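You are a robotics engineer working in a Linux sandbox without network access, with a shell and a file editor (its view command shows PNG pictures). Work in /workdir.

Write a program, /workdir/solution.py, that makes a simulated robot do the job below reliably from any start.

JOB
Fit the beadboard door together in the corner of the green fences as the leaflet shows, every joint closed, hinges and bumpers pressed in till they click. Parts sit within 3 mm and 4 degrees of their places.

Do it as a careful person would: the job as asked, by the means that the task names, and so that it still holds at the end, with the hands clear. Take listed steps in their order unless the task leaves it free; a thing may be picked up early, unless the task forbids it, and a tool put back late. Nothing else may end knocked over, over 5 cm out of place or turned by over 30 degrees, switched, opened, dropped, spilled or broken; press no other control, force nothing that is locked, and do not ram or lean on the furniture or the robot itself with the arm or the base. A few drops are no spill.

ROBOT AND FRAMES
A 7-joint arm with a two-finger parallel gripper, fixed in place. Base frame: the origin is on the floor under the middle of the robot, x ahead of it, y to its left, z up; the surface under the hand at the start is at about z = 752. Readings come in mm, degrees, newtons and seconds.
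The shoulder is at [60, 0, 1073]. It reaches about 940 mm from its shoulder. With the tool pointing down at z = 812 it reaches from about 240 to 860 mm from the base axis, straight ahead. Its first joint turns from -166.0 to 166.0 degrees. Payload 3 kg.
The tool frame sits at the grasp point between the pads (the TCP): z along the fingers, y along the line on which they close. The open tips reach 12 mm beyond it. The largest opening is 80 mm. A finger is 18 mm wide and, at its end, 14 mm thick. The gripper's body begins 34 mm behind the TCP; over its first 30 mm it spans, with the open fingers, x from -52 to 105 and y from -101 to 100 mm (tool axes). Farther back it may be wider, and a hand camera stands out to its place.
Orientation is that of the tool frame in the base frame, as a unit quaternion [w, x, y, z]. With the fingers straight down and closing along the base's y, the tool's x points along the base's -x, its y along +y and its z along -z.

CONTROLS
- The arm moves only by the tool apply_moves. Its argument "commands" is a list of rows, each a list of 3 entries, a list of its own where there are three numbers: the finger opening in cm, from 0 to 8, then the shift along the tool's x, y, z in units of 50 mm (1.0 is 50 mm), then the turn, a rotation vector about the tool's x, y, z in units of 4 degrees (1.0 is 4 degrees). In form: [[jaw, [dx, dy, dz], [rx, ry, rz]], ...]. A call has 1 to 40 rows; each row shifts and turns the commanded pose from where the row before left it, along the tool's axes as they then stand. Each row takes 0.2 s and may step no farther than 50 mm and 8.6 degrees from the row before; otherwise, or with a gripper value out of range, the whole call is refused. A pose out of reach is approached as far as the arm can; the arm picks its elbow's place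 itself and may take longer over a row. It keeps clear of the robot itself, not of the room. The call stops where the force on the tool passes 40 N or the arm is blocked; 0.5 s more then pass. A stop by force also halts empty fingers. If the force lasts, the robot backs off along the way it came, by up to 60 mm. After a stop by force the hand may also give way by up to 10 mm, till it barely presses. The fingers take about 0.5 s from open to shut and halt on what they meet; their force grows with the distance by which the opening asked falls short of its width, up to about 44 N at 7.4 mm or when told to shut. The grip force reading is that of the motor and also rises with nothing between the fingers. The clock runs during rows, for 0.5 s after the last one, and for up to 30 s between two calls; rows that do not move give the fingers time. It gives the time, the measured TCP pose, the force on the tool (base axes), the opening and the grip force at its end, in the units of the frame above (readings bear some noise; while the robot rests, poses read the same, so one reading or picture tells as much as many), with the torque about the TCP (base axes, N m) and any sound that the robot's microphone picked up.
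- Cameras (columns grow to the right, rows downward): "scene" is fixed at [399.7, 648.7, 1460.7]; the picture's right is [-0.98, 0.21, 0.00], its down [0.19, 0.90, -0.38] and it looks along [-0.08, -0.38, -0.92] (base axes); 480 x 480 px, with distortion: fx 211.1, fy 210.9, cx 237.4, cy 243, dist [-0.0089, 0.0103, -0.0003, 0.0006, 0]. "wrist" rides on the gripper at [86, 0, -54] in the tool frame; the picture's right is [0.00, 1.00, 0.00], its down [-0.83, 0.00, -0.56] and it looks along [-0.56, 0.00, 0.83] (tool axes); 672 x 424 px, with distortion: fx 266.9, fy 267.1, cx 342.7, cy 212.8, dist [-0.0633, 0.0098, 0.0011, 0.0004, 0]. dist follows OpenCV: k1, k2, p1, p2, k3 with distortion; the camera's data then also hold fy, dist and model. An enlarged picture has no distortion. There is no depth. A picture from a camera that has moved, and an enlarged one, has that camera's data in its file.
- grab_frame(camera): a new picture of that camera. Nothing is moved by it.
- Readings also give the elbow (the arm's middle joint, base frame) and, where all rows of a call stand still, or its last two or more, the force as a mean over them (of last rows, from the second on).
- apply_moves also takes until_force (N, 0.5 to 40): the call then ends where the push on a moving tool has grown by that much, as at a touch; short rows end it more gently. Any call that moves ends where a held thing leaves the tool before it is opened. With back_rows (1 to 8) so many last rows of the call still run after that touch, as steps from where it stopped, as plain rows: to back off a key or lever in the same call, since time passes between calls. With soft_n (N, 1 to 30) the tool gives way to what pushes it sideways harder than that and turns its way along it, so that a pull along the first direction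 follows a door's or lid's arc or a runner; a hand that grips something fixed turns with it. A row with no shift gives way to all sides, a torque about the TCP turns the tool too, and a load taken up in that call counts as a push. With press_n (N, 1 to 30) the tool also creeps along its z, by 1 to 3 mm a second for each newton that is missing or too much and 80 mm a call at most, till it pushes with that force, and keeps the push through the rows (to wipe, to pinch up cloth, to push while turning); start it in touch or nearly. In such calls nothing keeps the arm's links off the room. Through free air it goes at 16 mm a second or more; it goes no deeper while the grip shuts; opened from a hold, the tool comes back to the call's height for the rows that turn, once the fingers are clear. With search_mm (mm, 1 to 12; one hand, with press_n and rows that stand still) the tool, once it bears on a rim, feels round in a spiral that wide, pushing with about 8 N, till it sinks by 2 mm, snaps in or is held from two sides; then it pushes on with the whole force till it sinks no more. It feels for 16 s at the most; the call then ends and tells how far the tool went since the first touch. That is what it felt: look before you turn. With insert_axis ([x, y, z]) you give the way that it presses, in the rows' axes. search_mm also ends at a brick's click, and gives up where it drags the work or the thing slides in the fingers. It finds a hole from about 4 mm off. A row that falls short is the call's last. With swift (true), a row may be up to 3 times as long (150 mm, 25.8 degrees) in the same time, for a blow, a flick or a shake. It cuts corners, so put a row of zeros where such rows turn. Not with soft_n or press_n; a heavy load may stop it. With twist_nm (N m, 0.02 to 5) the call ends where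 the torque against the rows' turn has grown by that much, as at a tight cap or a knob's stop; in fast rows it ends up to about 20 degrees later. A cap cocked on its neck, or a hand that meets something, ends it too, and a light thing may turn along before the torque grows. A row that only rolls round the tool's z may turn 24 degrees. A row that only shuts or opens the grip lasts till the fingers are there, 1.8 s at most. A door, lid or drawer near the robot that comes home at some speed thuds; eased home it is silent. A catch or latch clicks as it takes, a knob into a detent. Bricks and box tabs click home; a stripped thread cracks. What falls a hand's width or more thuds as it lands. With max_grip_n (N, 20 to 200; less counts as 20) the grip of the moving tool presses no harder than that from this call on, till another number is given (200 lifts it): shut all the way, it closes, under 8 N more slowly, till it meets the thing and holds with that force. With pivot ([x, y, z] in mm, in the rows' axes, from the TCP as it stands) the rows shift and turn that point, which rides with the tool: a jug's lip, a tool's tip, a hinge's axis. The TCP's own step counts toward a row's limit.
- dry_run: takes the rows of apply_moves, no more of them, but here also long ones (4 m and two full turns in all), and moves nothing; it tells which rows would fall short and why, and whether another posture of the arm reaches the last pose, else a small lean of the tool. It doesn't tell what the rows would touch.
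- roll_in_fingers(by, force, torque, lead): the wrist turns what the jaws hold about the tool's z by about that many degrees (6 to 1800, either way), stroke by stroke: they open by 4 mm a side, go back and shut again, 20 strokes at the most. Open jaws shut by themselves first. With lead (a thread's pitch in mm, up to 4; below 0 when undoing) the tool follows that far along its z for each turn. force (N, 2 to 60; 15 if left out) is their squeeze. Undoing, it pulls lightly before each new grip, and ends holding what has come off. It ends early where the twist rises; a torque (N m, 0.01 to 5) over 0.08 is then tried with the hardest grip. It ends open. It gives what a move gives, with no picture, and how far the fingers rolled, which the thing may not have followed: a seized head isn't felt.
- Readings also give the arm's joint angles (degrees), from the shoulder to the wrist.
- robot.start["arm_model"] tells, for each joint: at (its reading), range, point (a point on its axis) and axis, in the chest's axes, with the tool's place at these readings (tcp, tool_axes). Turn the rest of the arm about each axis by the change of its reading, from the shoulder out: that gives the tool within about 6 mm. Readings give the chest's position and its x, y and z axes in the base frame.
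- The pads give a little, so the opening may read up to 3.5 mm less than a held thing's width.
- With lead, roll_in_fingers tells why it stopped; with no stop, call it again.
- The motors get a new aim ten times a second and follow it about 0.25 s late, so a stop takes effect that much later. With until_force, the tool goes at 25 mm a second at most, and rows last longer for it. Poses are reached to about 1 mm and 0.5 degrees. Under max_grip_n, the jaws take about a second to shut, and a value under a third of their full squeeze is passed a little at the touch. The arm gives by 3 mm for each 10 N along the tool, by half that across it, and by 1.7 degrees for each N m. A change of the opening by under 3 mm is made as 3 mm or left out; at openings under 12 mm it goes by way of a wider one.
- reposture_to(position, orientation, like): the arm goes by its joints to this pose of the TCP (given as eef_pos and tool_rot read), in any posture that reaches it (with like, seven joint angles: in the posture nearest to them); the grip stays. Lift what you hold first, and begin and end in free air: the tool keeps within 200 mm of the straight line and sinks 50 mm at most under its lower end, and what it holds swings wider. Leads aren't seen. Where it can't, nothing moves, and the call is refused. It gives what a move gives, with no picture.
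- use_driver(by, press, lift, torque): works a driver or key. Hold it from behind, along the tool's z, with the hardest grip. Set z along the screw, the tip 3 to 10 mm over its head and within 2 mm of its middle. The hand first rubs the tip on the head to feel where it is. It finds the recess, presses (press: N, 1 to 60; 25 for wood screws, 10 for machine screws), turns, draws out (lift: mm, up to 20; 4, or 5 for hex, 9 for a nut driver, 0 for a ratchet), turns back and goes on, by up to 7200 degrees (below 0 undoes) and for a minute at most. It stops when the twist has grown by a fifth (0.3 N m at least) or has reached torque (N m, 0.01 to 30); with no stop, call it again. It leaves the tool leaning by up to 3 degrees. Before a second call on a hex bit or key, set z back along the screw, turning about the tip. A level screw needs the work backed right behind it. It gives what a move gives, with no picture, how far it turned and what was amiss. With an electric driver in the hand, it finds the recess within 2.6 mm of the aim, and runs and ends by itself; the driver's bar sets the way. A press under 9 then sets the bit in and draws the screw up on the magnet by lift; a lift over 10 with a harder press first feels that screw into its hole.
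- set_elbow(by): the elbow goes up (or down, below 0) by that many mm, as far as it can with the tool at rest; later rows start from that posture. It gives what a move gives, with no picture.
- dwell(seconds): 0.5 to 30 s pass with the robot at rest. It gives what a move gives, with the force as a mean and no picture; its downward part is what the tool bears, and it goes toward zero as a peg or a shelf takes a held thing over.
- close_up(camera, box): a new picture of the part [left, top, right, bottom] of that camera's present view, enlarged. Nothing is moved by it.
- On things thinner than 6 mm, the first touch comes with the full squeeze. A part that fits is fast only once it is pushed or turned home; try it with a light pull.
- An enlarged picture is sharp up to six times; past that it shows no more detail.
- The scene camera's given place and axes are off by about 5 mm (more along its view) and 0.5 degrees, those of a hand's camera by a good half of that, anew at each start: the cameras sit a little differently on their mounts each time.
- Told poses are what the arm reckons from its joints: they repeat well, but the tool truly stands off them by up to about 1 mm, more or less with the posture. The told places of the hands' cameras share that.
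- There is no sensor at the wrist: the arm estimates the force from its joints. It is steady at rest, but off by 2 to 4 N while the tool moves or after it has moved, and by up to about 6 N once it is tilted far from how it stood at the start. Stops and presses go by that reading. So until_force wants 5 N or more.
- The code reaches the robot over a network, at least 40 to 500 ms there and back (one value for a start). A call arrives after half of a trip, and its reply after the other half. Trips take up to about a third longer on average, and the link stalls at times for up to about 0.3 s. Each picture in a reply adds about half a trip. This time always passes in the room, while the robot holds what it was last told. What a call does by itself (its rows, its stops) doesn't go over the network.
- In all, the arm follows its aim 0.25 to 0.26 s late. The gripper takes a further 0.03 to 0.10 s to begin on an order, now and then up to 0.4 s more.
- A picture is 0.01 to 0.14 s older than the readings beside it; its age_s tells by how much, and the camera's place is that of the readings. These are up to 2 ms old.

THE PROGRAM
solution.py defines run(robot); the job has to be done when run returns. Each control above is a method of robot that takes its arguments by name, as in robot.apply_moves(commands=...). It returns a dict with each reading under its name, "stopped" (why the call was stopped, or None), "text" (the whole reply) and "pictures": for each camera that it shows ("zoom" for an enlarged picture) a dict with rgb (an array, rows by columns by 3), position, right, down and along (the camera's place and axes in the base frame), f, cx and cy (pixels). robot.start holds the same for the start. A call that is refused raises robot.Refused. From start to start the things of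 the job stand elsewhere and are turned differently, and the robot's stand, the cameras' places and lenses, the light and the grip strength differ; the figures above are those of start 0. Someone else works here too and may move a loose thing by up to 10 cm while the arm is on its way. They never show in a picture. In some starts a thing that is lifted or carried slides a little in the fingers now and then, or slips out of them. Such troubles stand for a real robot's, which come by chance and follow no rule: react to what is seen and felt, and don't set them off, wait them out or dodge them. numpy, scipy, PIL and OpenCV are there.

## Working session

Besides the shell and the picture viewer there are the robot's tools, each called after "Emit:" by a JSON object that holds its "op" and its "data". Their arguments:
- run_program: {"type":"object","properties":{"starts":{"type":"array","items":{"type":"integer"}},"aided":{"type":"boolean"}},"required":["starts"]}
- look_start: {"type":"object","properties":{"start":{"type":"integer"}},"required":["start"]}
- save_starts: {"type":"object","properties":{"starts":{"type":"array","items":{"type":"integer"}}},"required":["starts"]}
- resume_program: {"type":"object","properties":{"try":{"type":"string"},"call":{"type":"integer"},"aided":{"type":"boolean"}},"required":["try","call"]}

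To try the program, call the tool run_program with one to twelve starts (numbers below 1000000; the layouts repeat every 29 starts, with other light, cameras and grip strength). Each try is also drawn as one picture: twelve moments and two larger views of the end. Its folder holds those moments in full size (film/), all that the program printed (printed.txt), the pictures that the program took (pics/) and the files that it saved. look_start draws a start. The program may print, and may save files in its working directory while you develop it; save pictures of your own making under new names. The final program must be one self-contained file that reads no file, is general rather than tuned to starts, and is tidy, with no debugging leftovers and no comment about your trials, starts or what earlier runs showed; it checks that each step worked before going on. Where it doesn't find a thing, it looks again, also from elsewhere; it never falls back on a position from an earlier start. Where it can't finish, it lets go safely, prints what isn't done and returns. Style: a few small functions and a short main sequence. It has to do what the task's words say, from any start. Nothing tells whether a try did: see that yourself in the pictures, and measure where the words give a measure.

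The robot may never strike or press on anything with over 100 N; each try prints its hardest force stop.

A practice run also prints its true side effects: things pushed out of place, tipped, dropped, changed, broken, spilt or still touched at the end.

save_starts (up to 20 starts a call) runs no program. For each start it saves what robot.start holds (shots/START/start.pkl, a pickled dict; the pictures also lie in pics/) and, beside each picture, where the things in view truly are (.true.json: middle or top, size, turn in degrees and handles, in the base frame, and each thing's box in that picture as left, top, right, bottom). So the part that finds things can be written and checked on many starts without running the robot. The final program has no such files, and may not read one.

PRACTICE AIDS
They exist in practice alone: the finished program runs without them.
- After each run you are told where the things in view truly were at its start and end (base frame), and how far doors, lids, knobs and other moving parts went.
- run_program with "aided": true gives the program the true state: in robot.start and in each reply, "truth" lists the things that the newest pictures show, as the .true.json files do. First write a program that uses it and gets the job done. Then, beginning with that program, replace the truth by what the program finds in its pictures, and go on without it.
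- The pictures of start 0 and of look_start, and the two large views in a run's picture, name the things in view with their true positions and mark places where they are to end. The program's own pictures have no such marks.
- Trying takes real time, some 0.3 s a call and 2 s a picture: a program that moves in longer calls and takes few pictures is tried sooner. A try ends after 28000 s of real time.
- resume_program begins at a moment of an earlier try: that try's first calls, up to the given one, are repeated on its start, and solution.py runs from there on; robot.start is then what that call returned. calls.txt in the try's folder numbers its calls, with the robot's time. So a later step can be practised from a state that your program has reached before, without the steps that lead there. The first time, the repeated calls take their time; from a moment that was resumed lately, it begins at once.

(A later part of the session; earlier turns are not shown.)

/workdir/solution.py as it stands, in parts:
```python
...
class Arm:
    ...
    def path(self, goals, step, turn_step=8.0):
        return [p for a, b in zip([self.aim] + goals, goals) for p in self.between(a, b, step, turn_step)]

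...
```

Emit:
{"op": "run_program", "data": {"starts": [3001,3104,3207,3310,3413,3516,3619,3722,3825,3928]}}

```text
start 3001: the program ran to its end; ended at 902 s after 572 calls; force stops 0; side effects: none; picture: runs/046_start3001/film.png
truly, at the start (base frame, mm): hinge stile middle [249.0, 601.0, 749.0], turned -43.0 degrees; closing stile middle [608.0, 282.0, 749.0], turned 138.0 degrees; door rail middle [159.0, 629.0, 749.0], turned -48.0 degrees; door rail middle [632.0, 163.0, 749.0], turned 141.0 degrees; beadboard slat middle [95.0, 671.0, 746.0], turned -43.0 degrees; beadboard slat middle [668.0, 88.0, 746.0], turned -46.0 degrees; beadboard slat middle [224.0, 840.0, 746.0], turned 20.0 degrees; beadboard slat middle [-20.0, 752.0, 746.0], turned -80.0 degrees; press-in hinge middle [897.0, 182.0, 758.0], turned -18.0 degrees; press-in hinge middle [761.0, 291.0, 758.0], turned -119.0 degrees; door bumper middle [854.0, 336.0, 746.0], turned 55.0 degrees
truly, at the end (base frame, mm): hinge stile middle [362.0, 536.0, 761.0], turned -45.0 degrees; closing stile middle [521.0, 377.0, 761.0], turned 135.0 degrees; door rail middle [514.0, 530.0, 761.0], turned -135.0 degrees; door rail middle [369.0, 384.0, 761.0], turned 45.0 degrees; beadboard slat middle [426.0, 472.0, 765.0], turned -45.0 degrees; beadboard slat middle [456.0, 442.0, 765.0], turned -45.0 degrees; beadboard slat middle [487.0, 412.0, 765.0], turned -45.0 degrees; beadboard slat middle [396.0, 502.0, 765.0], turned 135.0 degrees; press-in hinge middle [306.0, 487.0, 801.0], turned -44.0 degrees; press-in hinge middle [412.0, 593.0, 801.0], turned -45.0 degrees; door bumper middle [609.0, 448.0, 771.0], turned -90.0 degrees; door bumper middle [451.0, 289.0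, 771.0], turned -60.0 degrees; door leaflet middle [736.0, 601.0, 873.0], turned -53.0 degrees
The door is fitted together.

start 3104: the program ran to its end; ended at 1108 s after 696 calls; force stops 0; side effects: none; picture: runs/046_start3104/film.png
truly, at the start (base frame, mm): hinge stile middle [200.0, 544.0, 749.0], turned -41.0 degrees; closing stile middle [552.0, 192.0, 749.0], turned 136.0 degrees; door rail middle [114.0, 576.0, 749.0], turned -45.0 degrees; door rail middle [796.0, 308.0, 749.0], turned 30.0 degrees; beadboard slat middle [37.0, 655.0, 746.0], turned -43.0 degrees; beadboard slat middle [576.0, 92.0, 746.0], turned -51.0 degrees; beadboard slat middle [323.0, 805.0, 746.0], turned 62.0 degrees; beadboard slat middle [-91.0, 687.0, 746.0], turned 104.0 degrees; press-in hinge middle [765.0, 44.0, 758.0], turned 157.0 degrees; press-in hinge middle [722.0, -74.0, 758.0], turned -104.0 degrees; door bumper middle [525.0, 242.0, 746.0], turned -134.0 degrees; door bumper middle [752.0, 184.0, 746.0], turned -112.0 degrees
truly, at the end (base frame, mm): hinge stile middle [290.0, 465.0, 761.0], turned -45.0 degrees; closing stile middle [451.0, 306.0, 761.0], turned 135.0 degrees; door rail middle [444.0, 459.0, 761.0], turned -135.0 degrees; door rail middle [299.0, 313.0, 761.0], turned 45.0 degrees; beadboard slat middle [326.0, 432.0, 765.0], turned -45.0 degrees; beadboard slat middle [356.0, 402.0, 765.0], turned 135.0 degrees; beadboard slat middle [416.0, 341.0, 765.0], turned -45.0 degrees; beadboard slat middle [386.0, 372.0, 765.0], turned 135.0 degrees; press-in hinge middle [234.0, 415.0, 801.0], turned -45.0 degrees; press-in hinge middle [340.0, 521.0, 801.0], turned -45.0 degrees; door bumper middle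 [538.0, 377.0, 771.0], turned -90.0 degrees; door bumper middle [380.0, 218.0, 771.0], turned -30.0 degrees; door leaflet middle [625.0, 630.0, 873.0], turned -34.0 degrees
The door is fitted together.

start 3207: the program ran to its end; ended at 942 s after 606 calls; force stops 0; side effects: none; picture: runs/046_start3207/film.png
truly, at the start (base frame, mm): hinge stile middle [250.0, 500.0, 749.0], turned -48.0 degrees; closing stile middle [642.0, 233.0, 749.0], turned 136.0 degrees; door rail middle [193.0, 582.0, 749.0], turned 135.0 degrees; door rail middle [679.0, 164.0, 749.0], turned 134.0 degrees; beadboard slat middle [105.0, 662.0, 746.0], turned 173.0 degrees; beadboard slat middle [703.0, 48.0, 746.0], turned -46.0 degrees; beadboard slat middle [335.0, 677.0, 746.0], turned -136.0 degrees; beadboard slat middle [-25.0, 706.0, 746.0], turned 142.0 degrees; press-in hinge middle [817.0, -44.0, 758.0], turned 140.0 degrees; press-in hinge middle [881.0, 187.0, 758.0], turned 140.0 degrees; door bumper middle [796.0, 51.0, 746.0], turned -106.0 degrees; door bumper middle [814.0, 215.0, 746.0], turned -147.0 degrees
truly, at the end (base frame, mm): hinge stile middle [362.0, 466.0, 761.0], turned -45.0 degrees; closing stile middle [521.0, 306.0, 761.0], turned 135.0 degrees; door rail middle [515.0, 459.0, 761.0], turned -135.0 degrees; door rail middle [369.0, 313.0, 761.0], turned 45.0 degrees; beadboard slat middle [396.0, 432.0, 765.0], turned 135.0 degrees; beadboard slat middle [457.0, 371.0, 765.0], turned -45.0 degrees; beadboard slat middle [426.0, 401.0, 765.0], turned 135.0 degrees; beadboard slat middle [487.0, 341.0, 765.0], turned 135.0 degrees; press-in hinge middle [412.0, 522.0, 801.0], turned -44.0 degrees; press-in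 hinge middle [306.0, 416.0, 801.0], turned -44.0 degrees; door bumper middle [609.0, 377.0, 771.0], turned -120.0 degrees; door bumper middle [451.0, 218.0, 771.0], turned -30.0 degrees; door leaflet middle [632.0, 723.0, 873.0], turned -43.0 degrees
The door is fitted together.

start 3310: the program ran to its end; ended at 884 s after 579 calls; force stops 0; side effects: none; picture: runs/046_start3310/film.png
truly, at the start (base frame, mm): hinge stile middle [255.0, 433.0, 749.0], turned -44.0 degrees; closing stile middle [605.0, 126.0, 749.0], turned 135.0 degrees; door rail middle [183.0, 472.0, 749.0], turned -49.0 degrees; door rail middle [643.0, 16.0, 749.0], turned 137.0 degrees; beadboard slat middle [117.0, 554.0, 746.0], turned -63.0 degrees; beadboard slat middle [796.0, -60.0, 746.0], turned -135.0 degrees; beadboard slat middle [274.0, 687.0, 746.0], turned -174.0 degrees; beadboard slat middle [92.0, 733.0, 746.0], turned 156.0 degrees; press-in hinge middle [880.0, 183.0, 758.0], turned -66.0 degrees; press-in hinge middle [787.0, 123.0, 758.0], turned 18.0 degrees; door bumper middle [631.0, -120.0, 746.0], turned 10.0 degrees
truly, at the end (base frame, mm): hinge stile middle [362.0, 395.0, 761.0], turned -45.0 degrees; closing stile middle [521.0, 235.0, 761.0], turned 135.0 degrees; door rail middle [369.0, 243.0, 761.0], turned 45.0 degrees; door rail middle [514.0, 388.0, 761.0], turned -135.0 degrees; beadboard slat middle [396.0, 361.0, 765.0], turned 135.0 degrees; beadboard slat middle [487.0, 270.0, 765.0], turned 135.0 degrees; beadboard slat middle [426.0, 331.0, 765.0], turned -45.0 degrees; beadboard slat middle [457.0, 301.0, 765.0], turned 135.0 degrees; press-in hinge middle [306.0, 345.0, 801.0], turned -45.0 degrees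; press-in hinge middle [412.0, 451.0, 801.0], turned -45.0 degrees; door bumper middle [451.0, 148.0, 771.0], turned -30.0 degrees; door bumper middle [609.0, 306.0, 771.0], turned -122.0 degrees; door leaflet middle [695.0, 459.0, 873.0], turned -54.0 degrees
The door is fitted together.

start 3413: the program ran to its end; ended at 1117 s after 580 calls; force stops 0; side effects: none; picture: runs/046_start3413/film.png
truly, at the start (base frame, mm): hinge stile middle [245.0, 573.0, 749.0], turned -55.0 degrees; closing stile middle [561.0, 236.0, 749.0], turned 130.0 degrees; door rail middle [90.0, 559.0, 749.0], turned -44.0 degrees; door rail middle [584.0, 121.0, 749.0], turned 136.0 degrees; beadboard slat middle [40.0, 617.0, 746.0], turned -45.0 degrees; beadboard slat middle [614.0, 40.0, 746.0], turned -43.0 degrees; beadboard slat middle [161.0, 776.0, 746.0], turned -110.0 degrees; beadboard slat middle [-27.0, 742.0, 746.0], turned -136.0 degrees; press-in hinge middle [731.0, -59.0, 758.0], turned 97.0 degrees; press-in hinge middle [801.0, 122.0, 758.0], turned 84.0 degrees; door bumper middle [772.0, 347.0, 746.0], turned -89.0 degrees; door bumper middle [768.0, 20.0, 746.0], turned 8.0 degrees; bumper holder middle [635.0, -41.0, 748.0], turned 45.0 degrees
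truly, at the end (base frame, mm): hinge stile middle [291.0, 465.0, 761.0], turned -45.0 degrees; closing stile middle [451.0, 306.0, 761.0], turned 135.0 degrees; door rail middle [444.0, 459.0, 761.0], turned -135.0 degrees; door rail middle [299.0, 313.0, 761.0], turned 45.0 degrees; beadboard slat middle [356.0, 401.0, 765.0], turned -45.0 degrees; beadboard slat middle [386.0, 371.0, 765.0], turned -45.0 degrees; beadboard slat middle [416.0, 341.0, 765.0], turned 135.0 degrees; beadboard slat middle [326.0, 432.0, 765.0], turned -45.0 degrees; press-in hinge middle [235.0, 416.0, 801.0], turned -45.0 degrees; press-in hinge middle [341.0, 522.0, 801.0], turned -46.0 degrees; door bumper middle [538.0, 377.0, 771.0], turned -120.0 degrees; door bumper middle [380.0, 218.0, 771.0], turned -30.0 degrees; door leaflet middle [564.0, 693.0, 873.0], turned -27.0 degrees
The door is fitted together.

start 3516: the program ran to its end; ended at 870 s after 586 calls; force stops 0; side effects: none; picture: runs/046_start3516/film.png
truly, at the start (base frame, mm): hinge stile middle [220.0, 564.0, 749.0], turned -48.0 degrees; closing stile middle [501.0, 178.0, 749.0], turned 135.0 degrees; door rail middle [82.0, 553.0, 749.0], turned -47.0 degrees; door rail middle [612.0, 143.0, 749.0], turned 141.0 degrees; beadboard slat middle [40.0, 617.0, 746.0], turned -45.0 degrees; beadboard slat middle [655.0, 70.0, 746.0], turned -39.0 degrees; beadboard slat middle [344.0, 786.0, 746.0], turned -20.0 degrees; beadboard slat middle [26.0, 744.0, 746.0], turned -33.0 degrees; press-in hinge middle [681.0, -113.0, 758.0], turned 118.0 degrees; press-in hinge middle [666.0, 401.0, 758.0], turned 142.0 degrees; door bumper middle [783.0, 80.0, 746.0], turned 153.0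 degrees
truly, at the end (base frame, mm): hinge stile middle [291.0, 466.0, 761.0], turned -45.0 degrees; closing stile middle [451.0, 306.0, 761.0], turned 135.0 degrees; door rail middle [444.0, 459.0, 761.0], turned -135.0 degrees; door rail middle [299.0, 313.0, 761.0], turned 45.0 degrees; beadboard slat middle [356.0, 401.0, 765.0], turned -45.0 degrees; beadboard slat middle [387.0, 371.0, 765.0], turned -45.0 degrees; beadboard slat middle [417.0, 341.0, 765.0], turned -45.0 degrees; beadboard slat middle [326.0, 431.0, 765.0], turned -45.0 degrees; press-in hinge middle [341.0, 522.0, 801.0], turned -45.0 degrees; press-in hinge middle [235.0, 416.0, 801.0], turned -45.0 degrees; door bumper middle [538.0, 377.0, 771.0], turned -120.0 degrees; door bumper middle [380.0, 218.0, 771.0], turned -60.0 degrees; door leaflet middle [668.0, 653.0, 873.0], turned -46.0 degrees
The door is fitted together.

start 3619: the program ran to its end; ended at 938 s after 570 calls; force stops 0; side effects: none; picture: runs/046_start3619/film.png
truly, at the start (base frame, mm): hinge stile middle [295.0, 620.0, 749.0], turned 127.0 degrees; closing stile middle [612.0, 282.0, 749.0], turned 136.0 degrees; door rail middle [106.0, 565.0, 749.0], turned -40.0 degrees; door rail middle [581.0, 125.0, 749.0], turned 126.0 degrees; beadboard slat middle [48.0, 616.0, 746.0], turned -45.0 degrees; beadboard slat middle [655.0, 65.0, 746.0], turned -46.0 degrees; beadboard slat middle [246.0, 840.0, 746.0], turned 47.0 degrees; beadboard slat middle [-61.0, 708.0, 746.0], turned 99.0 degrees; press-in hinge middle [766.0, 12.0, 758.0], turned -52.0 degrees; press-in hinge middle [828.0, 289.0, 758.0], turned -27.0 degrees; door bumper middle [455.0, 106.0, 746.0], turned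 -85.0 degrees; door bumper middle [497.0, 21.0, 746.0], turned 126.0 degrees
truly, at the end (base frame, mm): hinge stile middle [291.0, 466.0, 761.0], turned -45.0 degrees; closing stile middle [451.0, 306.0, 761.0], turned 135.0 degrees; door rail middle [444.0, 459.0, 761.0], turned -135.0 degrees; door rail middle [299.0, 313.0, 761.0], turned 45.0 degrees; beadboard slat middle [326.0, 432.0, 765.0], turned -45.0 degrees; beadboard slat middle [356.0, 401.0, 765.0], turned -45.0 degrees; beadboard slat middle [417.0, 341.0, 765.0], turned -45.0 degrees; beadboard slat middle [386.0, 371.0, 765.0], turned -45.0 degrees; press-in hinge middle [341.0, 522.0, 801.0], turned -45.0 degrees; press-in hinge middle [235.0, 416.0, 801.0], turned -45.0 degrees; door bumper middle [380.0, 218.0, 771.0], turned -30.0 degrees; door bumper middle [538.0, 377.0, 771.0], turned -123.0 degrees; door leaflet middle [714.0, 613.0, 873.0], turned -46.0 degrees
The door is fitted together.

start 3722: the program ran to its end; ended at 1017 s after 646 calls; force stops 0; side effects: none; picture: runs/046_start3722/film.png
truly, at the start (base frame, mm): hinge stile middle [281.0, 404.0, 749.0], turned -46.0 degrees; closing stile middle [648.0, 99.0, 749.0], turned 130.0 degrees; door rail middle [227.0, 475.0, 749.0], turned -50.0 degrees; door rail middle [743.0, 58.0, 749.0], turned 128.0 degrees; beadboard slat middle [364.0, 610.0, 746.0], turned 68.0 degrees; beadboard slat middle [887.0, 3.0, 746.0], turned -121.0 degrees; beadboard slat middle [178.0, 691.0, 746.0], turned -106.0 degrees; beadboard slat middle [101.0, 522.0, 746.0], turned 151.0 degrees; press-in hinge middle [870.0, 174.0, 758.0], turned 106.0 degrees; press-in hinge middle [638.0, -60.0, 758.0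], turned 159.0 degrees; door bumper middle [781.0, -75.0, 746.0], turned -122.0 degrees; door bumper middle [820.0, -85.0, 746.0], turned 7.0 degrees; bumper holder middle [741.0, -147.0, 748.0], turned 45.0 degrees
truly, at the end (base frame, mm): hinge stile middle [397.0, 359.0, 761.0], turned -45.0 degrees; closing stile middle [557.0, 200.0, 761.0], turned 135.0 degrees; door rail middle [405.0, 207.0, 761.0], turned 45.0 degrees; door rail middle [550.0, 353.0, 761.0], turned -135.0 degrees; beadboard slat middle [462.0, 295.0, 765.0], turned -45.0 degrees; beadboard slat middle [523.0, 234.0, 765.0], turned 135.0 degrees; beadboard slat middle [432.0, 325.0, 765.0], turned -45.0 degrees; beadboard slat middle [492.0, 265.0, 765.0], turned 135.0 degrees; press-in hinge middle [341.0, 310.0, 801.0], turned -45.0 degrees; press-in hinge middle [447.0, 416.0, 801.0], turned -45.0 degrees; door bumper middle [644.0, 271.0, 771.0], turned -152.0 degrees; door bumper middle [486.0, 112.0, 771.0], turned -32.0 degrees; door leaflet middle [723.0, 476.0, 873.0], turned -50.0 degrees
The door is fitted together.

start 3825: the program ran to its end; ended at 878 s after 592 calls; force stops 0; side effects: none; picture: runs/046_start3825/film.png
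truly, at the start (base frame, mm): hinge stile middle [276.0, 547.0, 749.0], turned -42.0 degrees; closing stile middle [605.0, 190.0, 749.0], turned 130.0 degrees; door rail middle [183.0, 565.0, 749.0], turned -45.0 degrees; door rail middle [657.0, 113.0, 749.0], turned 140.0 degrees; beadboard slat middle [144.0, 621.0, 746.0], turned -44.0 degrees; beadboard slat middle [726.0, 78.0, 746.0], turned -46.0 degrees; beadboard slat middle [239.0, 808.0, 746.0], turned 32.0 degrees; beadboard slat middle [99.0, 680.0, 746.0], turned -39.0 degrees; press-in hinge middle [828.0, 203.0, 758.0], turned 102.0 degrees; press-in hinge middle [847.0, 54.0, 758.0], turned 145.0 degrees; door bumper middle [773.0, 3.0, 746.0], turned -103.0 degrees; door bumper middle [882.0, 113.0, 746.0], turned -75.0 degrees
truly, at the end (base frame, mm): hinge stile middle [362.0, 466.0, 761.0], turned -45.0 degrees; closing stile middle [521.0, 306.0, 761.0], turned 135.0 degrees; door rail middle [369.0, 313.0, 761.0], turned 45.0 degrees; door rail middle [515.0, 459.0, 761.0], turned -135.0 degrees; beadboard slat middle [487.0, 341.0, 765.0], turned -45.0 degrees; beadboard slat middle [426.0, 401.0, 765.0], turned 135.0 degrees; beadboard slat middle [457.0, 371.0, 765.0], turned -45.0 degrees; beadboard slat middle [396.0, 432.0, 765.0], turned -45.0 degrees; press-in hinge middle [306.0, 416.0, 801.0], turned -45.0 degrees; press-in hinge middle [412.0, 522.0, 801.0], turned -46.0 degrees; door bumper middle [451.0, 218.0, 771.0], turned -29.0 degrees; door bumper middle [609.0, 377.0, 771.0], turned -154.0 degrees; door leaflet middle [625.0, 706.0, 873.0], turned -26.0 degrees
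The door is fitted together.

start 3928: the program ran to its end; ended at 972 s after 658 calls; force stops 0; side effects: none; picture: runs/046_start3928/film.png
truly, at the start (base frame, mm): hinge stile middle [288.0, 485.0, 749.0], turned -43.0 degrees; closing stile middle [599.0, 134.0, 749.0], turned 138.0 degrees; door rail middle [167.0, 480.0, 749.0], turned -40.0 degrees; door rail middle [633.0, 4.0, 749.0], turned 161.0 degrees; beadboard slat middle [101.0, 565.0, 746.0], turned -32.0 degrees; beadboard slat middle [736.0, 335.0, 746.0], turned -130.0 degrees; beadboard slat middle [187.0, 778.0, 746.0], turned -151.0 degrees; beadboard slat middle [-17.0, 615.0, 746.0], turned 117.0 degrees; press-in hinge middle [768.0, -150.0, 758.0], turned 112.0 degrees; press-in hinge middle [832.0, 51.0, 758.0], turned -132.0 degrees; door bumper middle [630.0, -135.0, 746.0], turned -51.0 degrees
truly, at the end (base frame, mm): hinge stile middle [362.0, 395.0, 761.0], turned -45.0 degrees; closing stile middle [521.0, 235.0, 761.0], turned 135.0 degrees; door rail middle [515.0, 388.0, 761.0], turned -135.0 degrees; door rail middle [369.0, 243.0, 761.0], turned 45.0 degrees; beadboard slat middle [396.0, 361.0, 765.0], turned -45.0 degrees; beadboard slat middle [487.0, 270.0, 765.0], turned 135.0 degrees; beadboard slat middle [427.0, 331.0, 765.0], turned -45.0 degrees; beadboard slat middle [457.0, 300.0, 765.0], turned -45.0 degrees; press-in hinge middle [412.0, 451.0, 801.0], turned -45.0 degrees; press-in hinge middle [306.0, 345.0, 801.0], turned -45.0 degrees; door bumper middle [451.0, 148.0, 771.0], turned -30.0 degrees; door bumper middle [609.0, 306.0, 771.0], turned -151.0 degrees; door leaflet middle [747.0, 588.0, 873.0], turned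 -42.0 degrees
The door is fitted together.
```

```bash
cd /workdir && cp solution.py tmp/final_v2.py && cat > tmp/t24.py <<'E'
import cv2,glob,numpy as np,sys
ims=[]
for d in sorted(glob.glob('/workdir/runs/%s_*'%sys.argv[1])):
    p=sorted(glob.glob(d+'/pics/*wrist.png'))[-1]; im=cv2.imread(p)[0:400,130:560]; im=cv2.resize(im,(320,298),interpolation=cv2.INTER_AREA)
    cv2.putText(im,d.split('start')[1],(3,16),0,.6,(0,255,255),2); ims.append(im)
cv2.imwrite('/workdir/tmp/m1.png',np.vstack([np.hstack(ims[:5]),np.hstack(ims[5:10])]))
E
python3 tmp/t24.py 046; for d in runs/046_*; do echo $d $(ls $d/pics/*zoom.png | wc -l) $(ls $d/pics/*wrist.png | wc -l); done
```

```text
runs/046_start3001 34 78
runs/046_start3104 47 99
runs/046_start3207 38 82
runs/046_start3310 38 81
runs/046_start3413 29 77
runs/046_start3516 39 77
runs/046_start3619 33 77
runs/046_start3722 47 89
runs/046_start3825 35 77
runs/046_start3928 36 85
```

View /workdir/tmp/m1.png

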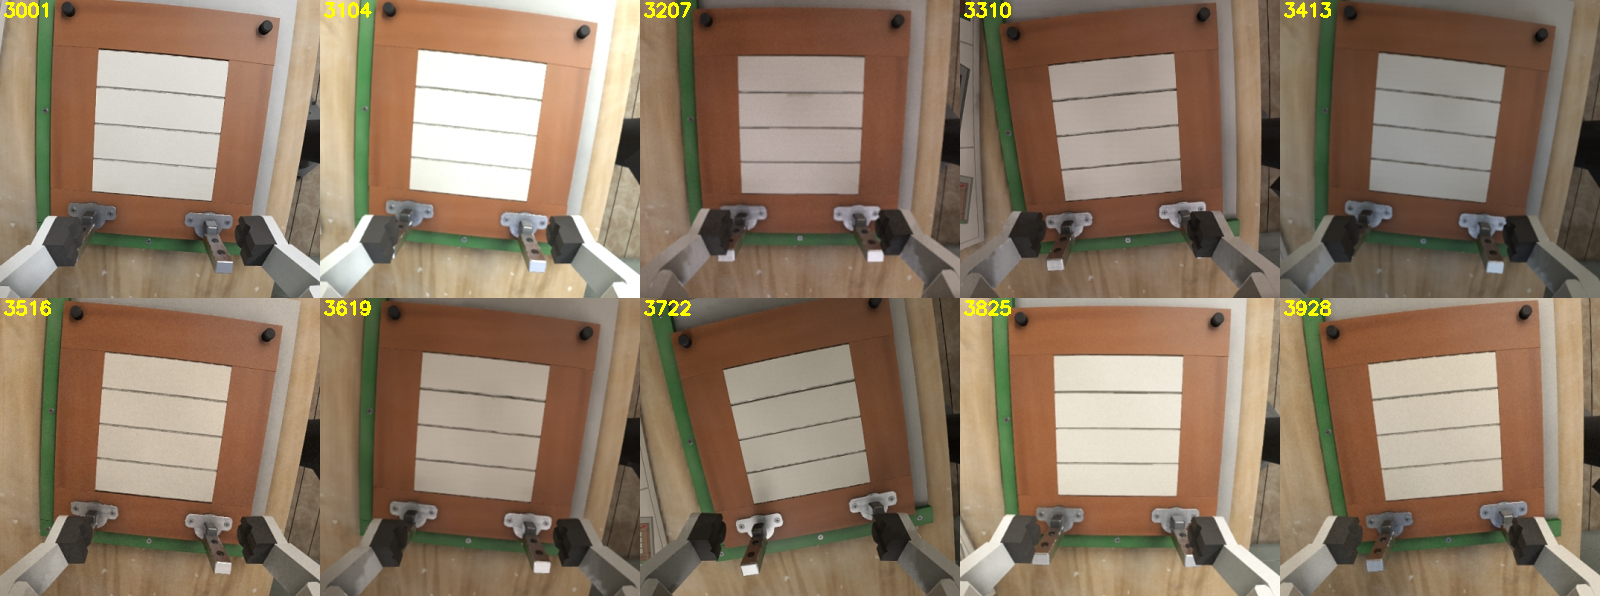

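```bash
cd /workdir && cat > tmp/t25.py <<'E'
import glob,re,sys,os
M={'apply_moves':'a','dry_run':'d','grab_frame':'g','close_up':'c','reposture_to':'r'}
for d in sorted(sum([glob.glob('/workdir/runs/%s_*'%p) for p in sys.argv[1:]],[])):
    s=''.join(M.get(l.split()[3],'?') for l in open(d+'/calls.txt') if len(l.split())>3)
    n=len(re.findall(r'(?=ga{4,5}d+a(?:d+a)+r?gc*d+ar?gc)',s))
    L=d+'/log.txt'; t=open(L).read().count('held thing left') if os.path.exists(L) else '-'
    print('%s:%d/%s'%(d.split('start')[1],n,t),end=' ')
print()
E
python3 tmp/t25.py 044 045; python3 tmp/t25.py 046; cmp solution.py tmp/final_v2.py && echo same
```

```text
1027:1/1 1161:0/0 1162:0/0 1164:0/0 1165:0/0 1167:0/0 1168:0/0 1170:1/1 1171:0/0 1174:4/5 1175:0/0 1177:0/0 2030:0/0 2033:2/2 2036:0/0 2039:0/0 2048:0/0 2050:0/0 2051:2/2 2053:5/5 2054:0/0 2056:4/4 2057:0/0 2058:0/0 
3001:0/- 3104:0/- 3207:1/- 3310:0/- 3413:0/- 3516:0/- 3619:0/- 3722:3/- 3825:1/- 3928:1/- 
same
```

Emit:
{"op": "run_program", "data": {"starts": [4062,4065,4071,4072,4075,4078,4080,4082,4083,4085]}}

```text
start 4062: the program ran to its end; ended at 1037 s after 657 calls; force stops 0; side effects: none; picture: runs/047_start4062/film.png
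truly, at the start (base frame, mm): hinge stile middle [335.0, 459.0, 749.0], turned -48.0 degrees; closing stile middle [665.0, 127.0, 749.0], turned -48.0 degrees; door rail middle [192.0, 449.0, 749.0], turned -50.0 degrees; door rail middle [670.0, -7.0, 749.0], turned 139.0 degrees; beadboard slat middle [146.0, 531.0, 746.0], turned -43.0 degrees; beadboard slat middle [712.0, -77.0, 746.0], turned -44.0 degrees; beadboard slat middle [335.0, 672.0, 746.0], turned -43.0 degrees; beadboard slat middle [88.0, 635.0, 746.0], turned -50.0 degrees; press-in hinge middle [854.0, -123.0, 758.0], turned -45.0 degrees; press-in hinge middle [910.0, 15.0, 758.0], turned -154.0 degrees; door bumper middle [799.0, -157.0, 746.0], turned -171.0 degrees; door bumper middle [779.0, 323.0, 746.0], turned 177.0 degrees; bumper holder middle [741.0, -147.0, 748.0], turned 45.0 degrees
truly, at the end (base frame, mm): hinge stile middle [397.0, 359.0, 761.0], turned -45.0 degrees; closing stile middle [557.0, 200.0, 761.0], turned 135.0 degrees; door rail middle [550.0, 353.0, 761.0], turned -135.0 degrees; door rail middle [405.0, 207.0, 761.0], turned 45.0 degrees; beadboard slat middle [462.0, 295.0, 765.0], turned -45.0 degrees; beadboard slat middle [492.0, 265.0, 765.0], turned -45.0 degrees; beadboard slat middle [432.0, 326.0, 765.0], turned -45.0 degrees; beadboard slat middle [523.0, 235.0, 765.0], turned 135.0 degrees; press-in hinge middle [447.0, 415.0, 801.0], turned -46.0 degrees; press-in hinge middle [341.0, 309.0, 801.0], turned -45.0 degrees; door bumper middle [486.0, 112.0, 771.0], turned -61.0 degrees; door bumper middle [644.0, 271.0, 771.0], turned -148.0 degrees; door leaflet middle [681.0, 595.0, 873.0], turned -53.0 degrees
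The door is fitted together.

start 4065: the program ran to its end; ended at 970 s after 612 calls; force stops 0; side effects: none; picture: runs/047_start4065/film.png
truly, at the start (base frame, mm): hinge stile middle [211.0, 560.0, 749.0], turned -47.0 degrees; closing stile middle [592.0, 267.0, 749.0], turned 139.0 degrees; door rail middle [145.0, 617.0, 749.0], turned -45.0 degrees; door rail middle [596.0, 148.0, 749.0], turned 136.0 degrees; beadboard slat middle [82.0, 669.0, 746.0], turned -44.0 degrees; beadboard slat middle [644.0, 73.0, 746.0], turned -50.0 degrees; beadboard slat middle [288.0, 815.0, 746.0], turned 144.0 degrees; beadboard slat middle [-8.0, 735.0, 746.0], turned -38.0 degrees; press-in hinge middle [727.0, -63.0, 758.0], turned -161.0 degrees; press-in hinge middle [845.0, 184.0, 758.0], turned -29.0 degrees; door bumper middle [476.0, 129.0, 746.0], turned -68.0 degrees; door bumper middle [686.0, 258.0, 746.0], turned 133.0 degrees; bumper holder middle [670.0, -5.0, 748.0], turned 45.0 degrees
truly, at the end (base frame, mm): hinge stile middle [326.0, 501.0, 761.0], turned -45.0 degrees; closing stile middle [486.0, 342.0, 761.0], turned 135.0 degrees; door rail middle [479.0, 494.0, 761.0], turned -135.0 degrees; door rail middle [334.0, 349.0, 761.0], turned 45.0 degrees; beadboard slat middle [361.0, 467.0, 765.0], turned -45.0 degrees; beadboard slat middle [391.0, 437.0, 765.0], turned 135.0 degrees; beadboard slat middle [452.0, 376.0, 765.0], turned -45.0 degrees; beadboard slat middle [421.0, 407.0, 765.0], turned -45.0 degrees; press-in hinge middle [376.0, 557.0, 801.0], turned -45.0 degrees; press-in hinge middle [270.0, 451.0, 801.0], turned -45.0 degrees; door bumper middle [415.0, 254.0, 771.0], turned -60.0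 degrees; door bumper middle [574.0, 412.0, 771.0], turned -119.0 degrees; door leaflet middle [640.0, 718.0, 873.0], turned -57.0 degrees
The door is fitted together.

start 4071: the program ran to its end; ended at 1119 s after 589 calls; force stops 0; side effects: none; picture: runs/047_start4071/film.png
truly, at the start (base frame, mm): hinge stile middle [536.0, 289.0, 749.0], turned -87.0 degrees; closing stile middle [799.0, -118.0, 749.0], turned 7.0 degrees; door rail middle [519.0, 372.0, 749.0], turned -90.0 degrees; door rail middle [505.0, -281.0, 749.0], turned 88.0 degrees; beadboard slat middle [556.0, 471.0, 746.0], turned 95.0 degrees; beadboard slat middle [524.0, -356.0, 746.0], turned -96.0 degrees; beadboard slat middle [812.0, 267.0, 746.0], turned 175.0 degrees; beadboard slat middle [429.0, 527.0, 746.0], turned 2.0 degrees; press-in hinge middle [459.0, -512.0, 758.0], turned -20.0 degrees; press-in hinge middle [631.0, -176.0, 758.0], turned -134.0 degrees; door bumper middle [748.0, -336.0, 746.0], turned -59.0 degrees; door bumper middle [678.0, -252.0, 746.0], turned 169.0 degrees; bumper holder middle [470.0, -428.0, 748.0], turned 0.0 degrees
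truly, at the end (base frame, mm): hinge stile middle [584.0, 173.0, 761.0], turned -90.0 degrees; closing stile middle [585.0, -52.0, 761.0], turned 90.0 degrees; door rail middle [688.0, 60.0, 761.0], turned 180.0 degrees; door rail middle [483.0, 60.0, 761.0], turned 0.0 degrees; beadboard slat middle [585.0, 125.0, 765.0], turned 90.0 degrees; beadboard slat middle [585.0, 82.0, 765.0], turned 90.0 degrees; beadboard slat middle [585.0, -4.0, 765.0], turned 90.0 degrees; beadboard slat middle [585.0, 40.0, 765.0], turned -90.0 degrees; press-in hinge middle [659.0, 178.0, 801.0], turned -90.0 degrees; press-in hinge middle [509.0, 178.0, 801.0], turned -90.0 degrees; door bumper middle [473.0, -64.0, 771.0], turned -105.0 degrees; door bumper middle [697.0, -64.0, 771.0], turned -165.0 degrees; door leaflet middle [969.0, -1.0, 873.0], turned -86.0 degrees
The door is fitted together.

start 4072: the program ran to its end; ended at 1130 s after 734 calls; force stops 0; side effects: none; picture: runs/047_start4072/film.png
truly, at the start (base frame, mm): hinge stile middle [208.0, 529.0, 749.0], turned -48.0 degrees; closing stile middle [529.0, 208.0, 749.0], turned 138.0 degrees; door rail middle [108.0, 620.0, 749.0], turned -46.0 degrees; door rail middle [766.0, 361.0, 749.0], turned 33.0 degrees; beadboard slat middle [14.0, 632.0, 746.0], turned 129.0 degrees; beadboard slat middle [811.0, 75.0, 746.0], turned -158.0 degrees; beadboard slat middle [366.0, 687.0, 746.0], turned 44.0 degrees; beadboard slat middle [62.0, 794.0, 746.0], turned 132.0 degrees; press-in hinge middle [592.0, 38.0, 758.0], turned -79.0 degrees; press-in hinge middle [682.0, 223.0, 758.0], turned -126.0 degrees
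truly, at the end (base frame, mm): hinge stile middle [291.0, 466.0, 761.0], turned -45.0 degrees; closing stile middle [451.0, 306.0, 761.0], turned 135.0 degrees; door rail middle [299.0, 313.0, 761.0], turned 45.0 degrees; door rail middle [444.0, 459.0, 761.0], turned -135.0 degrees; beadboard slat middle [386.0, 371.0, 765.0], turned -45.0 degrees; beadboard slat middle [356.0, 401.0, 765.0], turned 135.0 degrees; beadboard slat middle [326.0, 432.0, 765.0], turned -45.0 degrees; beadboard slat middle [417.0, 340.0, 765.0], turned -45.0 degrees; press-in hinge middle [235.0, 416.0, 801.0], turned -45.0 degrees; press-in hinge middle [341.0, 522.0, 801.0], turned -45.0 degrees; door bumper middle [538.0, 377.0, 771.0], turned -150.0 degrees; door bumper middle [380.0, 218.0, 771.0], turned 180.0 degrees; door leaflet middle [568.0, 737.0, 873.0], turned -50.0 degrees
The door is fitted together.

start 4075: the program ran to its end; ended at 1193 s after 648 calls; force stops 0; side effects: none; picture: runs/047_start4075/film.png
truly, at the start (base frame, mm): hinge stile middle [289.0, 495.0, 749.0], turned -48.0 degrees; closing stile middle [600.0, 116.0, 749.0], turned 132.0 degrees; door rail middle [185.0, 504.0, 749.0], turned -45.0 degrees; door rail middle [672.0, 55.0, 749.0], turned 133.0 degrees; beadboard slat middle [278.0, 721.0, 746.0], turned 25.0 degrees; beadboard slat middle [701.0, -24.0, 746.0], turned -43.0 degrees; beadboard slat middle [-3.0, 584.0, 746.0], turned -155.0 degrees; beadboard slat middle [72.0, 664.0, 746.0], turned -141.0 degrees; press-in hinge middle [830.0, -71.0, 758.0], turned -83.0 degrees; press-in hinge middle [882.0, 283.0, 758.0], turned 128.0 degrees
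truly, at the end (base frame, mm): hinge stile middle [362.0, 395.0, 761.0], turned -45.0 degrees; closing stile middle [521.0, 235.0, 761.0], turned 135.0 degrees; door rail middle [514.0, 388.0, 761.0], turned -135.0 degrees; door rail middle [369.0, 243.0, 761.0], turned 45.0 degrees; beadboard slat middle [487.0, 270.0, 765.0], turned -45.0 degrees; beadboard slat middle [427.0, 330.0, 765.0], turned -45.0 degrees; beadboard slat middle [457.0, 300.0, 765.0], turned -45.0 degrees; beadboard slat middle [397.0, 360.0, 765.0], turned 135.0 degrees; press-in hinge middle [412.0, 451.0, 801.0], turned -45.0 degrees; press-in hinge middle [306.0, 345.0, 801.0], turned -45.0 degrees; door bumper middle [609.0, 306.0, 771.0], turned -119.0 degrees; door bumper middle [451.0, 148.0, 771.0], turned -58.0 degrees; door leaflet middle [626.0, 617.0, 873.0], turned -45.0 degrees
The door is fitted together.

start 4078: the program ran to its end; ended at 923 s after 564 calls; force stops 0; side effects: none; picture: runs/047_start4078/film.png
truly, at the start (base frame, mm): hinge stile middle [292.0, 484.0, 749.0], turned -49.0 degrees; closing stile middle [633.0, 171.0, 749.0], turned 134.0 degrees; door rail middle [213.0, 542.0, 749.0], turned -52.0 degrees; door rail middle [649.0, 50.0, 749.0], turned 135.0 degrees; beadboard slat middle [130.0, 609.0, 746.0], turned -55.0 degrees; beadboard slat middle [698.0, -24.0, 746.0], turned -38.0 degrees; beadboard slat middle [448.0, 708.0, 746.0], turned 109.0 degrees; beadboard slat middle [134.0, 746.0, 746.0], turned -35.0 degrees; press-in hinge middle [865.0, 23.0, 758.0], turned 32.0 degrees; press-in hinge middle [828.0, 180.0, 758.0], turned -171.0 degrees
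truly, at the end (base frame, mm): hinge stile middle [397.0, 430.0, 761.0], turned -45.0 degrees; closing stile middle [557.0, 271.0, 761.0], turned 135.0 degrees; door rail middle [550.0, 423.0, 761.0], turned -135.0 degrees; door rail middle [405.0, 278.0, 761.0], turned 45.0 degrees; beadboard slat middle [432.0, 396.0, 765.0], turned 135.0 degrees; beadboard slat middle [492.0, 336.0, 765.0], turned -45.0 degrees; beadboard slat middle [523.0, 305.0, 765.0], turned -45.0 degrees; beadboard slat middle [462.0, 366.0, 765.0], turned -45.0 degrees; press-in hinge middle [341.0, 380.0, 801.0], turned -45.0 degrees; press-in hinge middle [447.0, 487.0, 801.0], turned -45.0 degrees; door bumper middle [486.0, 183.0, 771.0], turned -60.0 degrees; door bumper middle [644.0, 341.0, 771.0], turned -120.0 degrees; door leaflet middle [748.0, 582.0, 873.0], turned -53.0 degrees
The door is fitted together.

start 4080: the program ran to its end; ended at 1040 s after 617 calls; force stops 0; side effects: none; picture: runs/047_start4080/film.png
truly, at the start (base frame, mm): hinge stile middle [245.0, 574.0, 749.0], turned -55.0 degrees; closing stile middle [561.0, 236.0, 749.0], turned 130.0 degrees; door rail middle [89.0, 559.0, 749.0], turned -44.0 degrees; door rail middle [584.0, 121.0, 749.0], turned 136.0 degrees; beadboard slat middle [40.0, 617.0, 746.0], turned -45.0 degrees; beadboard slat middle [614.0, 40.0, 746.0], turned -43.0 degrees; beadboard slat middle [161.0, 776.0, 746.0], turned -110.0 degrees; beadboard slat middle [-27.0, 742.0, 746.0], turned -136.0 degrees; press-in hinge middle [731.0, -58.0, 758.0], turned 97.0 degrees; press-in hinge middle [801.0, 122.0, 758.0], turned 84.0 degrees; door bumper middle [772.0, 347.0, 746.0], turned -89.0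 degrees; door bumper middle [768.0, 20.0, 746.0], turned 9.0 degrees; bumper holder middle [635.0, -41.0, 748.0], turned 45.0 degrees
truly, at the end (base frame, mm): hinge stile middle [291.0, 466.0, 761.0], turned -45.0 degrees; closing stile middle [451.0, 306.0, 761.0], turned 135.0 degrees; door rail middle [444.0, 459.0, 761.0], turned -135.0 degrees; door rail middle [299.0, 314.0, 761.0], turned 45.0 degrees; beadboard slat middle [326.0, 431.0, 765.0], turned -45.0 degrees; beadboard slat middle [417.0, 341.0, 765.0], turned -45.0 degrees; beadboard slat middle [386.0, 371.0, 765.0], turned 135.0 degrees; beadboard slat middle [356.0, 401.0, 765.0], turned 135.0 degrees; press-in hinge middle [235.0, 416.0, 801.0], turned -46.0 degrees; press-in hinge middle [341.0, 522.0, 801.0], turned -45.0 degrees; door bumper middle [538.0, 377.0, 771.0], turned -120.0 degrees; door bumper middle [380.0, 218.0, 771.0], turned -30.0 degrees; door leaflet middle [564.0, 693.0, 873.0], turned -27.0 degrees
The door is fitted together.

start 4082: the program ran to its end; ended at 1123 s after 604 calls; force stops 0; side effects: none; picture: runs/047_start4082/film.png
truly, at the start (base frame, mm): hinge stile middle [554.0, 282.0, 749.0], turned -95.0 degrees; closing stile middle [503.0, -189.0, 749.0], turned 92.0 degrees; door rail middle [550.0, 370.0, 749.0], turned -92.0 degrees; door rail middle [522.0, -283.0, 749.0], turned 83.0 degrees; beadboard slat middle [506.0, 454.0, 746.0], turned -97.0 degrees; beadboard slat middle [465.0, -358.0, 746.0], turned -90.0 degrees; beadboard slat middle [508.0, 583.0, 746.0], turned -146.0 degrees; beadboard slat middle [810.0, 409.0, 746.0], turned 11.0 degrees; press-in hinge middle [568.0, -449.0, 758.0],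 turned -40.0 degrees; press-in hinge middle [721.0, -250.0, 758.0], turned 49.0 degrees; door bumper middle [438.0, -474.0, 746.0], turned 50.0 degrees
truly, at the end (base frame, mm): hinge stile middle [535.0, 173.0, 761.0], turned -90.0 degrees; closing stile middle [535.0, -53.0, 761.0], turned 90.0 degrees; door rail middle [638.0, 60.0, 761.0], turned 180.0 degrees; door rail middle [433.0, 60.0, 761.0], turned 0.0 degrees; beadboard slat middle [535.0, 82.0, 765.0], turned 90.0 degrees; beadboard slat middle [535.0, 39.0, 765.0], turned 90.0 degrees; beadboard slat middle [536.0, 125.0, 765.0], turned 90.0 degrees; beadboard slat middle [535.0, -4.0, 765.0], turned -90.0 degrees; press-in hinge middle [460.0, 178.0, 801.0], turned -90.0 degrees; press-in hinge middle [610.0, 178.0, 801.0], turned -90.0 degrees; door bumper middle [423.0, -64.0, 771.0], turned -106.0 degrees; door bumper middle [647.0, -65.0, 771.0], turned 165.0 degrees; door leaflet middle [869.0, 51.0, 873.0], turned -85.0 degrees
The door is fitted together.

start 4083: the program ran to its end; ended at 999 s after 572 calls; force stops 0; side effects: none; picture: runs/047_start4083/film.png
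truly, at the start (base frame, mm): hinge stile middle [295.0, 620.0, 749.0], turned 127.0 degrees; closing stile middle [612.0, 282.0, 749.0], turned 136.0 degrees; door rail middle [106.0, 565.0, 749.0], turned -40.0 degrees; door rail middle [581.0, 125.0, 749.0], turned 126.0 degrees; beadboard slat middle [48.0, 616.0, 746.0], turned -45.0 degrees; beadboard slat middle [655.0, 65.0, 746.0], turned -46.0 degrees; beadboard slat middle [246.0, 840.0, 746.0], turned 47.0 degrees; beadboard slat middle [-61.0, 708.0, 746.0], turned 99.0 degrees; press-in hinge middle [766.0, 12.0, 758.0], turned -52.0 degrees; press-in hinge middle [828.0, 289.0, 758.0], turned -27.0 degrees; door bumper middle [455.0, 106.0, 746.0], turned -85.0 degrees; door bumper middle [497.0, 21.0, 746.0], turned 126.0 degrees; bumper holder middle [635.0, -41.0, 748.0], turned 45.0 degrees
truly, at the end (base frame, mm): hinge stile middle [291.0, 465.0, 761.0], turned -45.0 degrees; closing stile middle [451.0, 306.0, 761.0], turned 135.0 degrees; door rail middle [444.0, 459.0, 761.0], turned -135.0 degrees; door rail middle [299.0, 313.0, 761.0], turned 45.0 degrees; beadboard slat middle [326.0, 432.0, 765.0], turned -45.0 degrees; beadboard slat middle [356.0, 401.0, 765.0], turned -45.0 degrees; beadboard slat middle [416.0, 341.0, 765.0], turned -45.0 degrees; beadboard slat middle [386.0, 371.0, 765.0], turned -45.0 degrees; press-in hinge middle [341.0, 521.0, 801.0], turned -45.0 degrees; press-in hinge middle [235.0, 415.0, 801.0], turned -45.0 degrees; door bumper middle [380.0, 218.0, 771.0], turned -63.0 degrees; door bumper middle [538.0, 377.0, 771.0], turned -119.0 degrees; door leaflet middle [714.0, 613.0, 873.0], turned -46.0 degrees
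The door is fitted together.

start 4085: the program ran to its end; ended at 1097 s after 668 calls; force stops 0; side effects: none; picture: runs/047_start4085/film.png
truly, at the start (base frame, mm): hinge stile middle [375.0, 614.0, 749.0], turned -53.0 degrees; closing stile middle [600.0, 186.0, 749.0], turned 136.0 degrees; door rail middle [215.0, 598.0, 749.0], turned -49.0 degrees; door rail middle [628.0, 97.0, 749.0], turned 138.0 degrees; beadboard slat middle [165.0, 687.0, 746.0], turned -30.0 degrees; beadboard slat middle [835.0, 249.0, 746.0], turned -112.0 degrees; beadboard slat middle [347.0, 822.0, 746.0], turned 35.0 degrees; beadboard slat middle [98.0, 786.0, 746.0], turned -32.0 degrees; press-in hinge middle [751.0, 88.0, 758.0], turned -15.0 degrees; press-in hinge middle [729.0, 365.0, 758.0], turned 105.0 degrees; door bumper middle [784.0, -56.0, 746.0], turned 99.0 degrees
truly, at the end (base frame, mm): hinge stile middle [362.0, 466.0, 761.0], turned -45.0 degrees; closing stile middle [521.0, 306.0, 761.0], turned 135.0 degrees; door rail middle [515.0, 459.0, 761.0], turned -135.0 degrees; door rail middle [369.0, 313.0, 761.0], turned 45.0 degrees; beadboard slat middle [427.0, 401.0, 765.0], turned -45.0 degrees; beadboard slat middle [457.0, 371.0, 765.0], turned 135.0 degrees; beadboard slat middle [487.0, 341.0, 765.0], turned -45.0 degrees; beadboard slat middle [397.0, 431.0, 765.0], turned -45.0 degrees; press-in hinge middle [306.0, 416.0, 801.0], turned -45.0 degrees; press-in hinge middle [412.0, 522.0, 801.0], turned -46.0 degrees; door bumper middle [451.0, 218.0, 771.0], turned -58.0 degrees; door bumper middle [609.0, 377.0, 771.0], turned -120.0 degrees; door leaflet middle [775.0, 558.0, 873.0], turned -47.0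 degrees
The door is fitted together.
```

```bash
cd /workdir && python3 tmp/t25.py 047; python3 tmp/t24.py 047; cmp solution.py tmp/final_v2.py && cmp solution.py runs/047_start4085/solution.py && echo same; grep -n 'open(\|pickle\|truth\|print(' solution.py; grep -n '#' solution.py | grep -v '\-----' | cut -c1-150; python3 -m pyflakes solution.py
```

```text
4062:2/- 4065:1/- 4071:0/- 4072:1/- 4075:0/- 4078:0/- 4080:2/- 4082:0/- 4083:0/- 4085:2/- 
same
1462:        print("The door is fitted together.")
1465:        print(f"Stopped: {trouble}. Not done: {', '.join(step[0] for step in steps)}.")
18:# The bench frame has its origin on the table under the inner corner of the fences. X runs along the
19:# fence of the first rail, the door lies toward -Y, and Z is up. Lengths are in mm, angles in degrees.
302:# (target's X and Y, heading from outward, distance, lean, slant)
504:# A hinge or a bumper lies with its tail, the end that will be on top, along x.
777:HINGE_SLID = Frame((-18, 0, 0))  # how far a hinge may slide out of the fingers and still be held
778:# Ways to look at a place, the handiest first: (heading from outward, lean, slant).
920:        for thing in level + guesses:  # the less likely ways to lie have to fit clearly better
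959:            return True  # it has been found at this very place since, so the view from here is merely poor
966:# Where a shape can be held: the place, the heading there, the width, how far the jaws may be askew, and a cost.
982:# To turn a fitting over: the hand's lean before and after, and its headings from the fitting's tail.
1241:            pause = [near, near, eased, eased] if run_up > 20 else []  # lets a slat that hangs off the strips tip flat
1255:# A board is laid down at an offset from its slot and then pushed: (heading, opening, force, fingertip height).
1285:        if thing in bench.loose or thing.shape is HINGE_STILE:  # nothing keeps it from sliding far out
1287:        seen = max(fits, key=lambda fit: fit.score + 0.1 * in_slot(fit, slot))  # closed joints show few edges
1340:# A fitting is laid on the door first, and taken again there in a slanted grip that lets it be turned upright.
1346:# (name, fitting, index of its stile among the boards, its seat on that stile)
1421:        by_feel = attempt >= 3  # in case it is the close-up that misleads
python3.13: No module named pyflakes
```

View /workdir/tmp/m1.png

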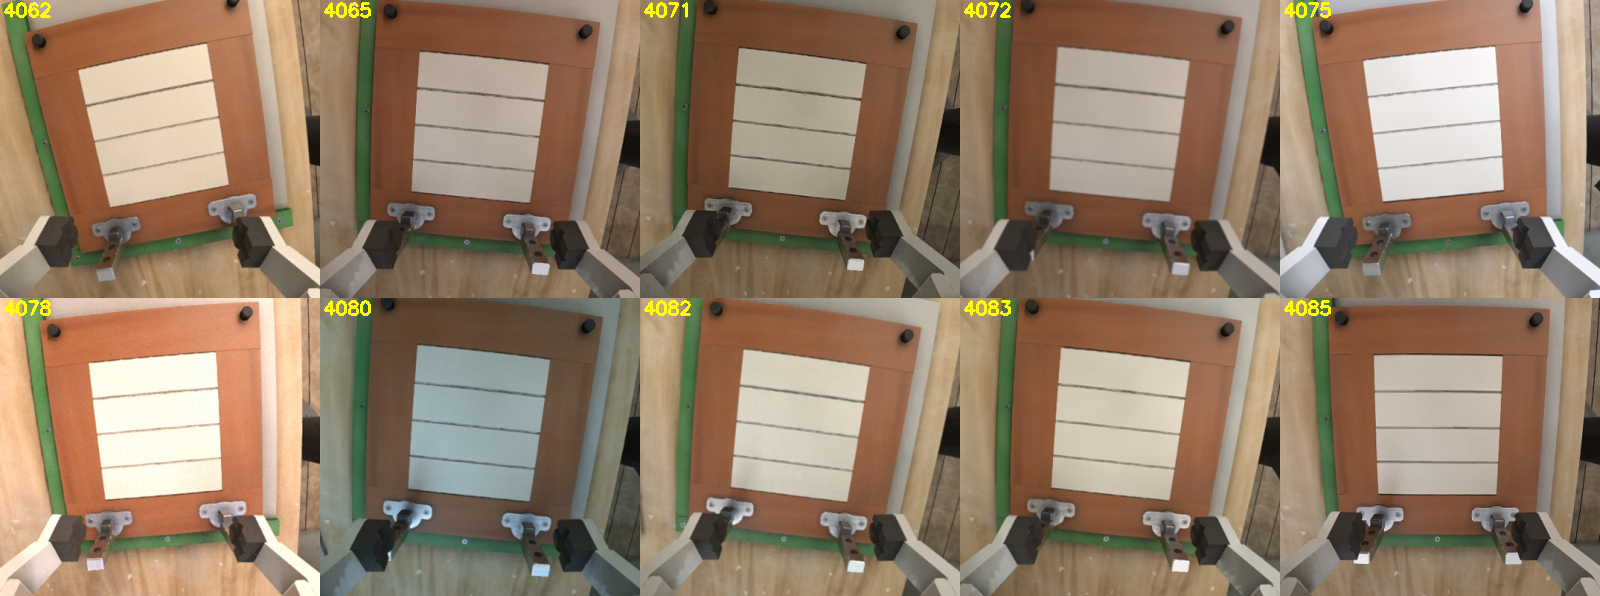

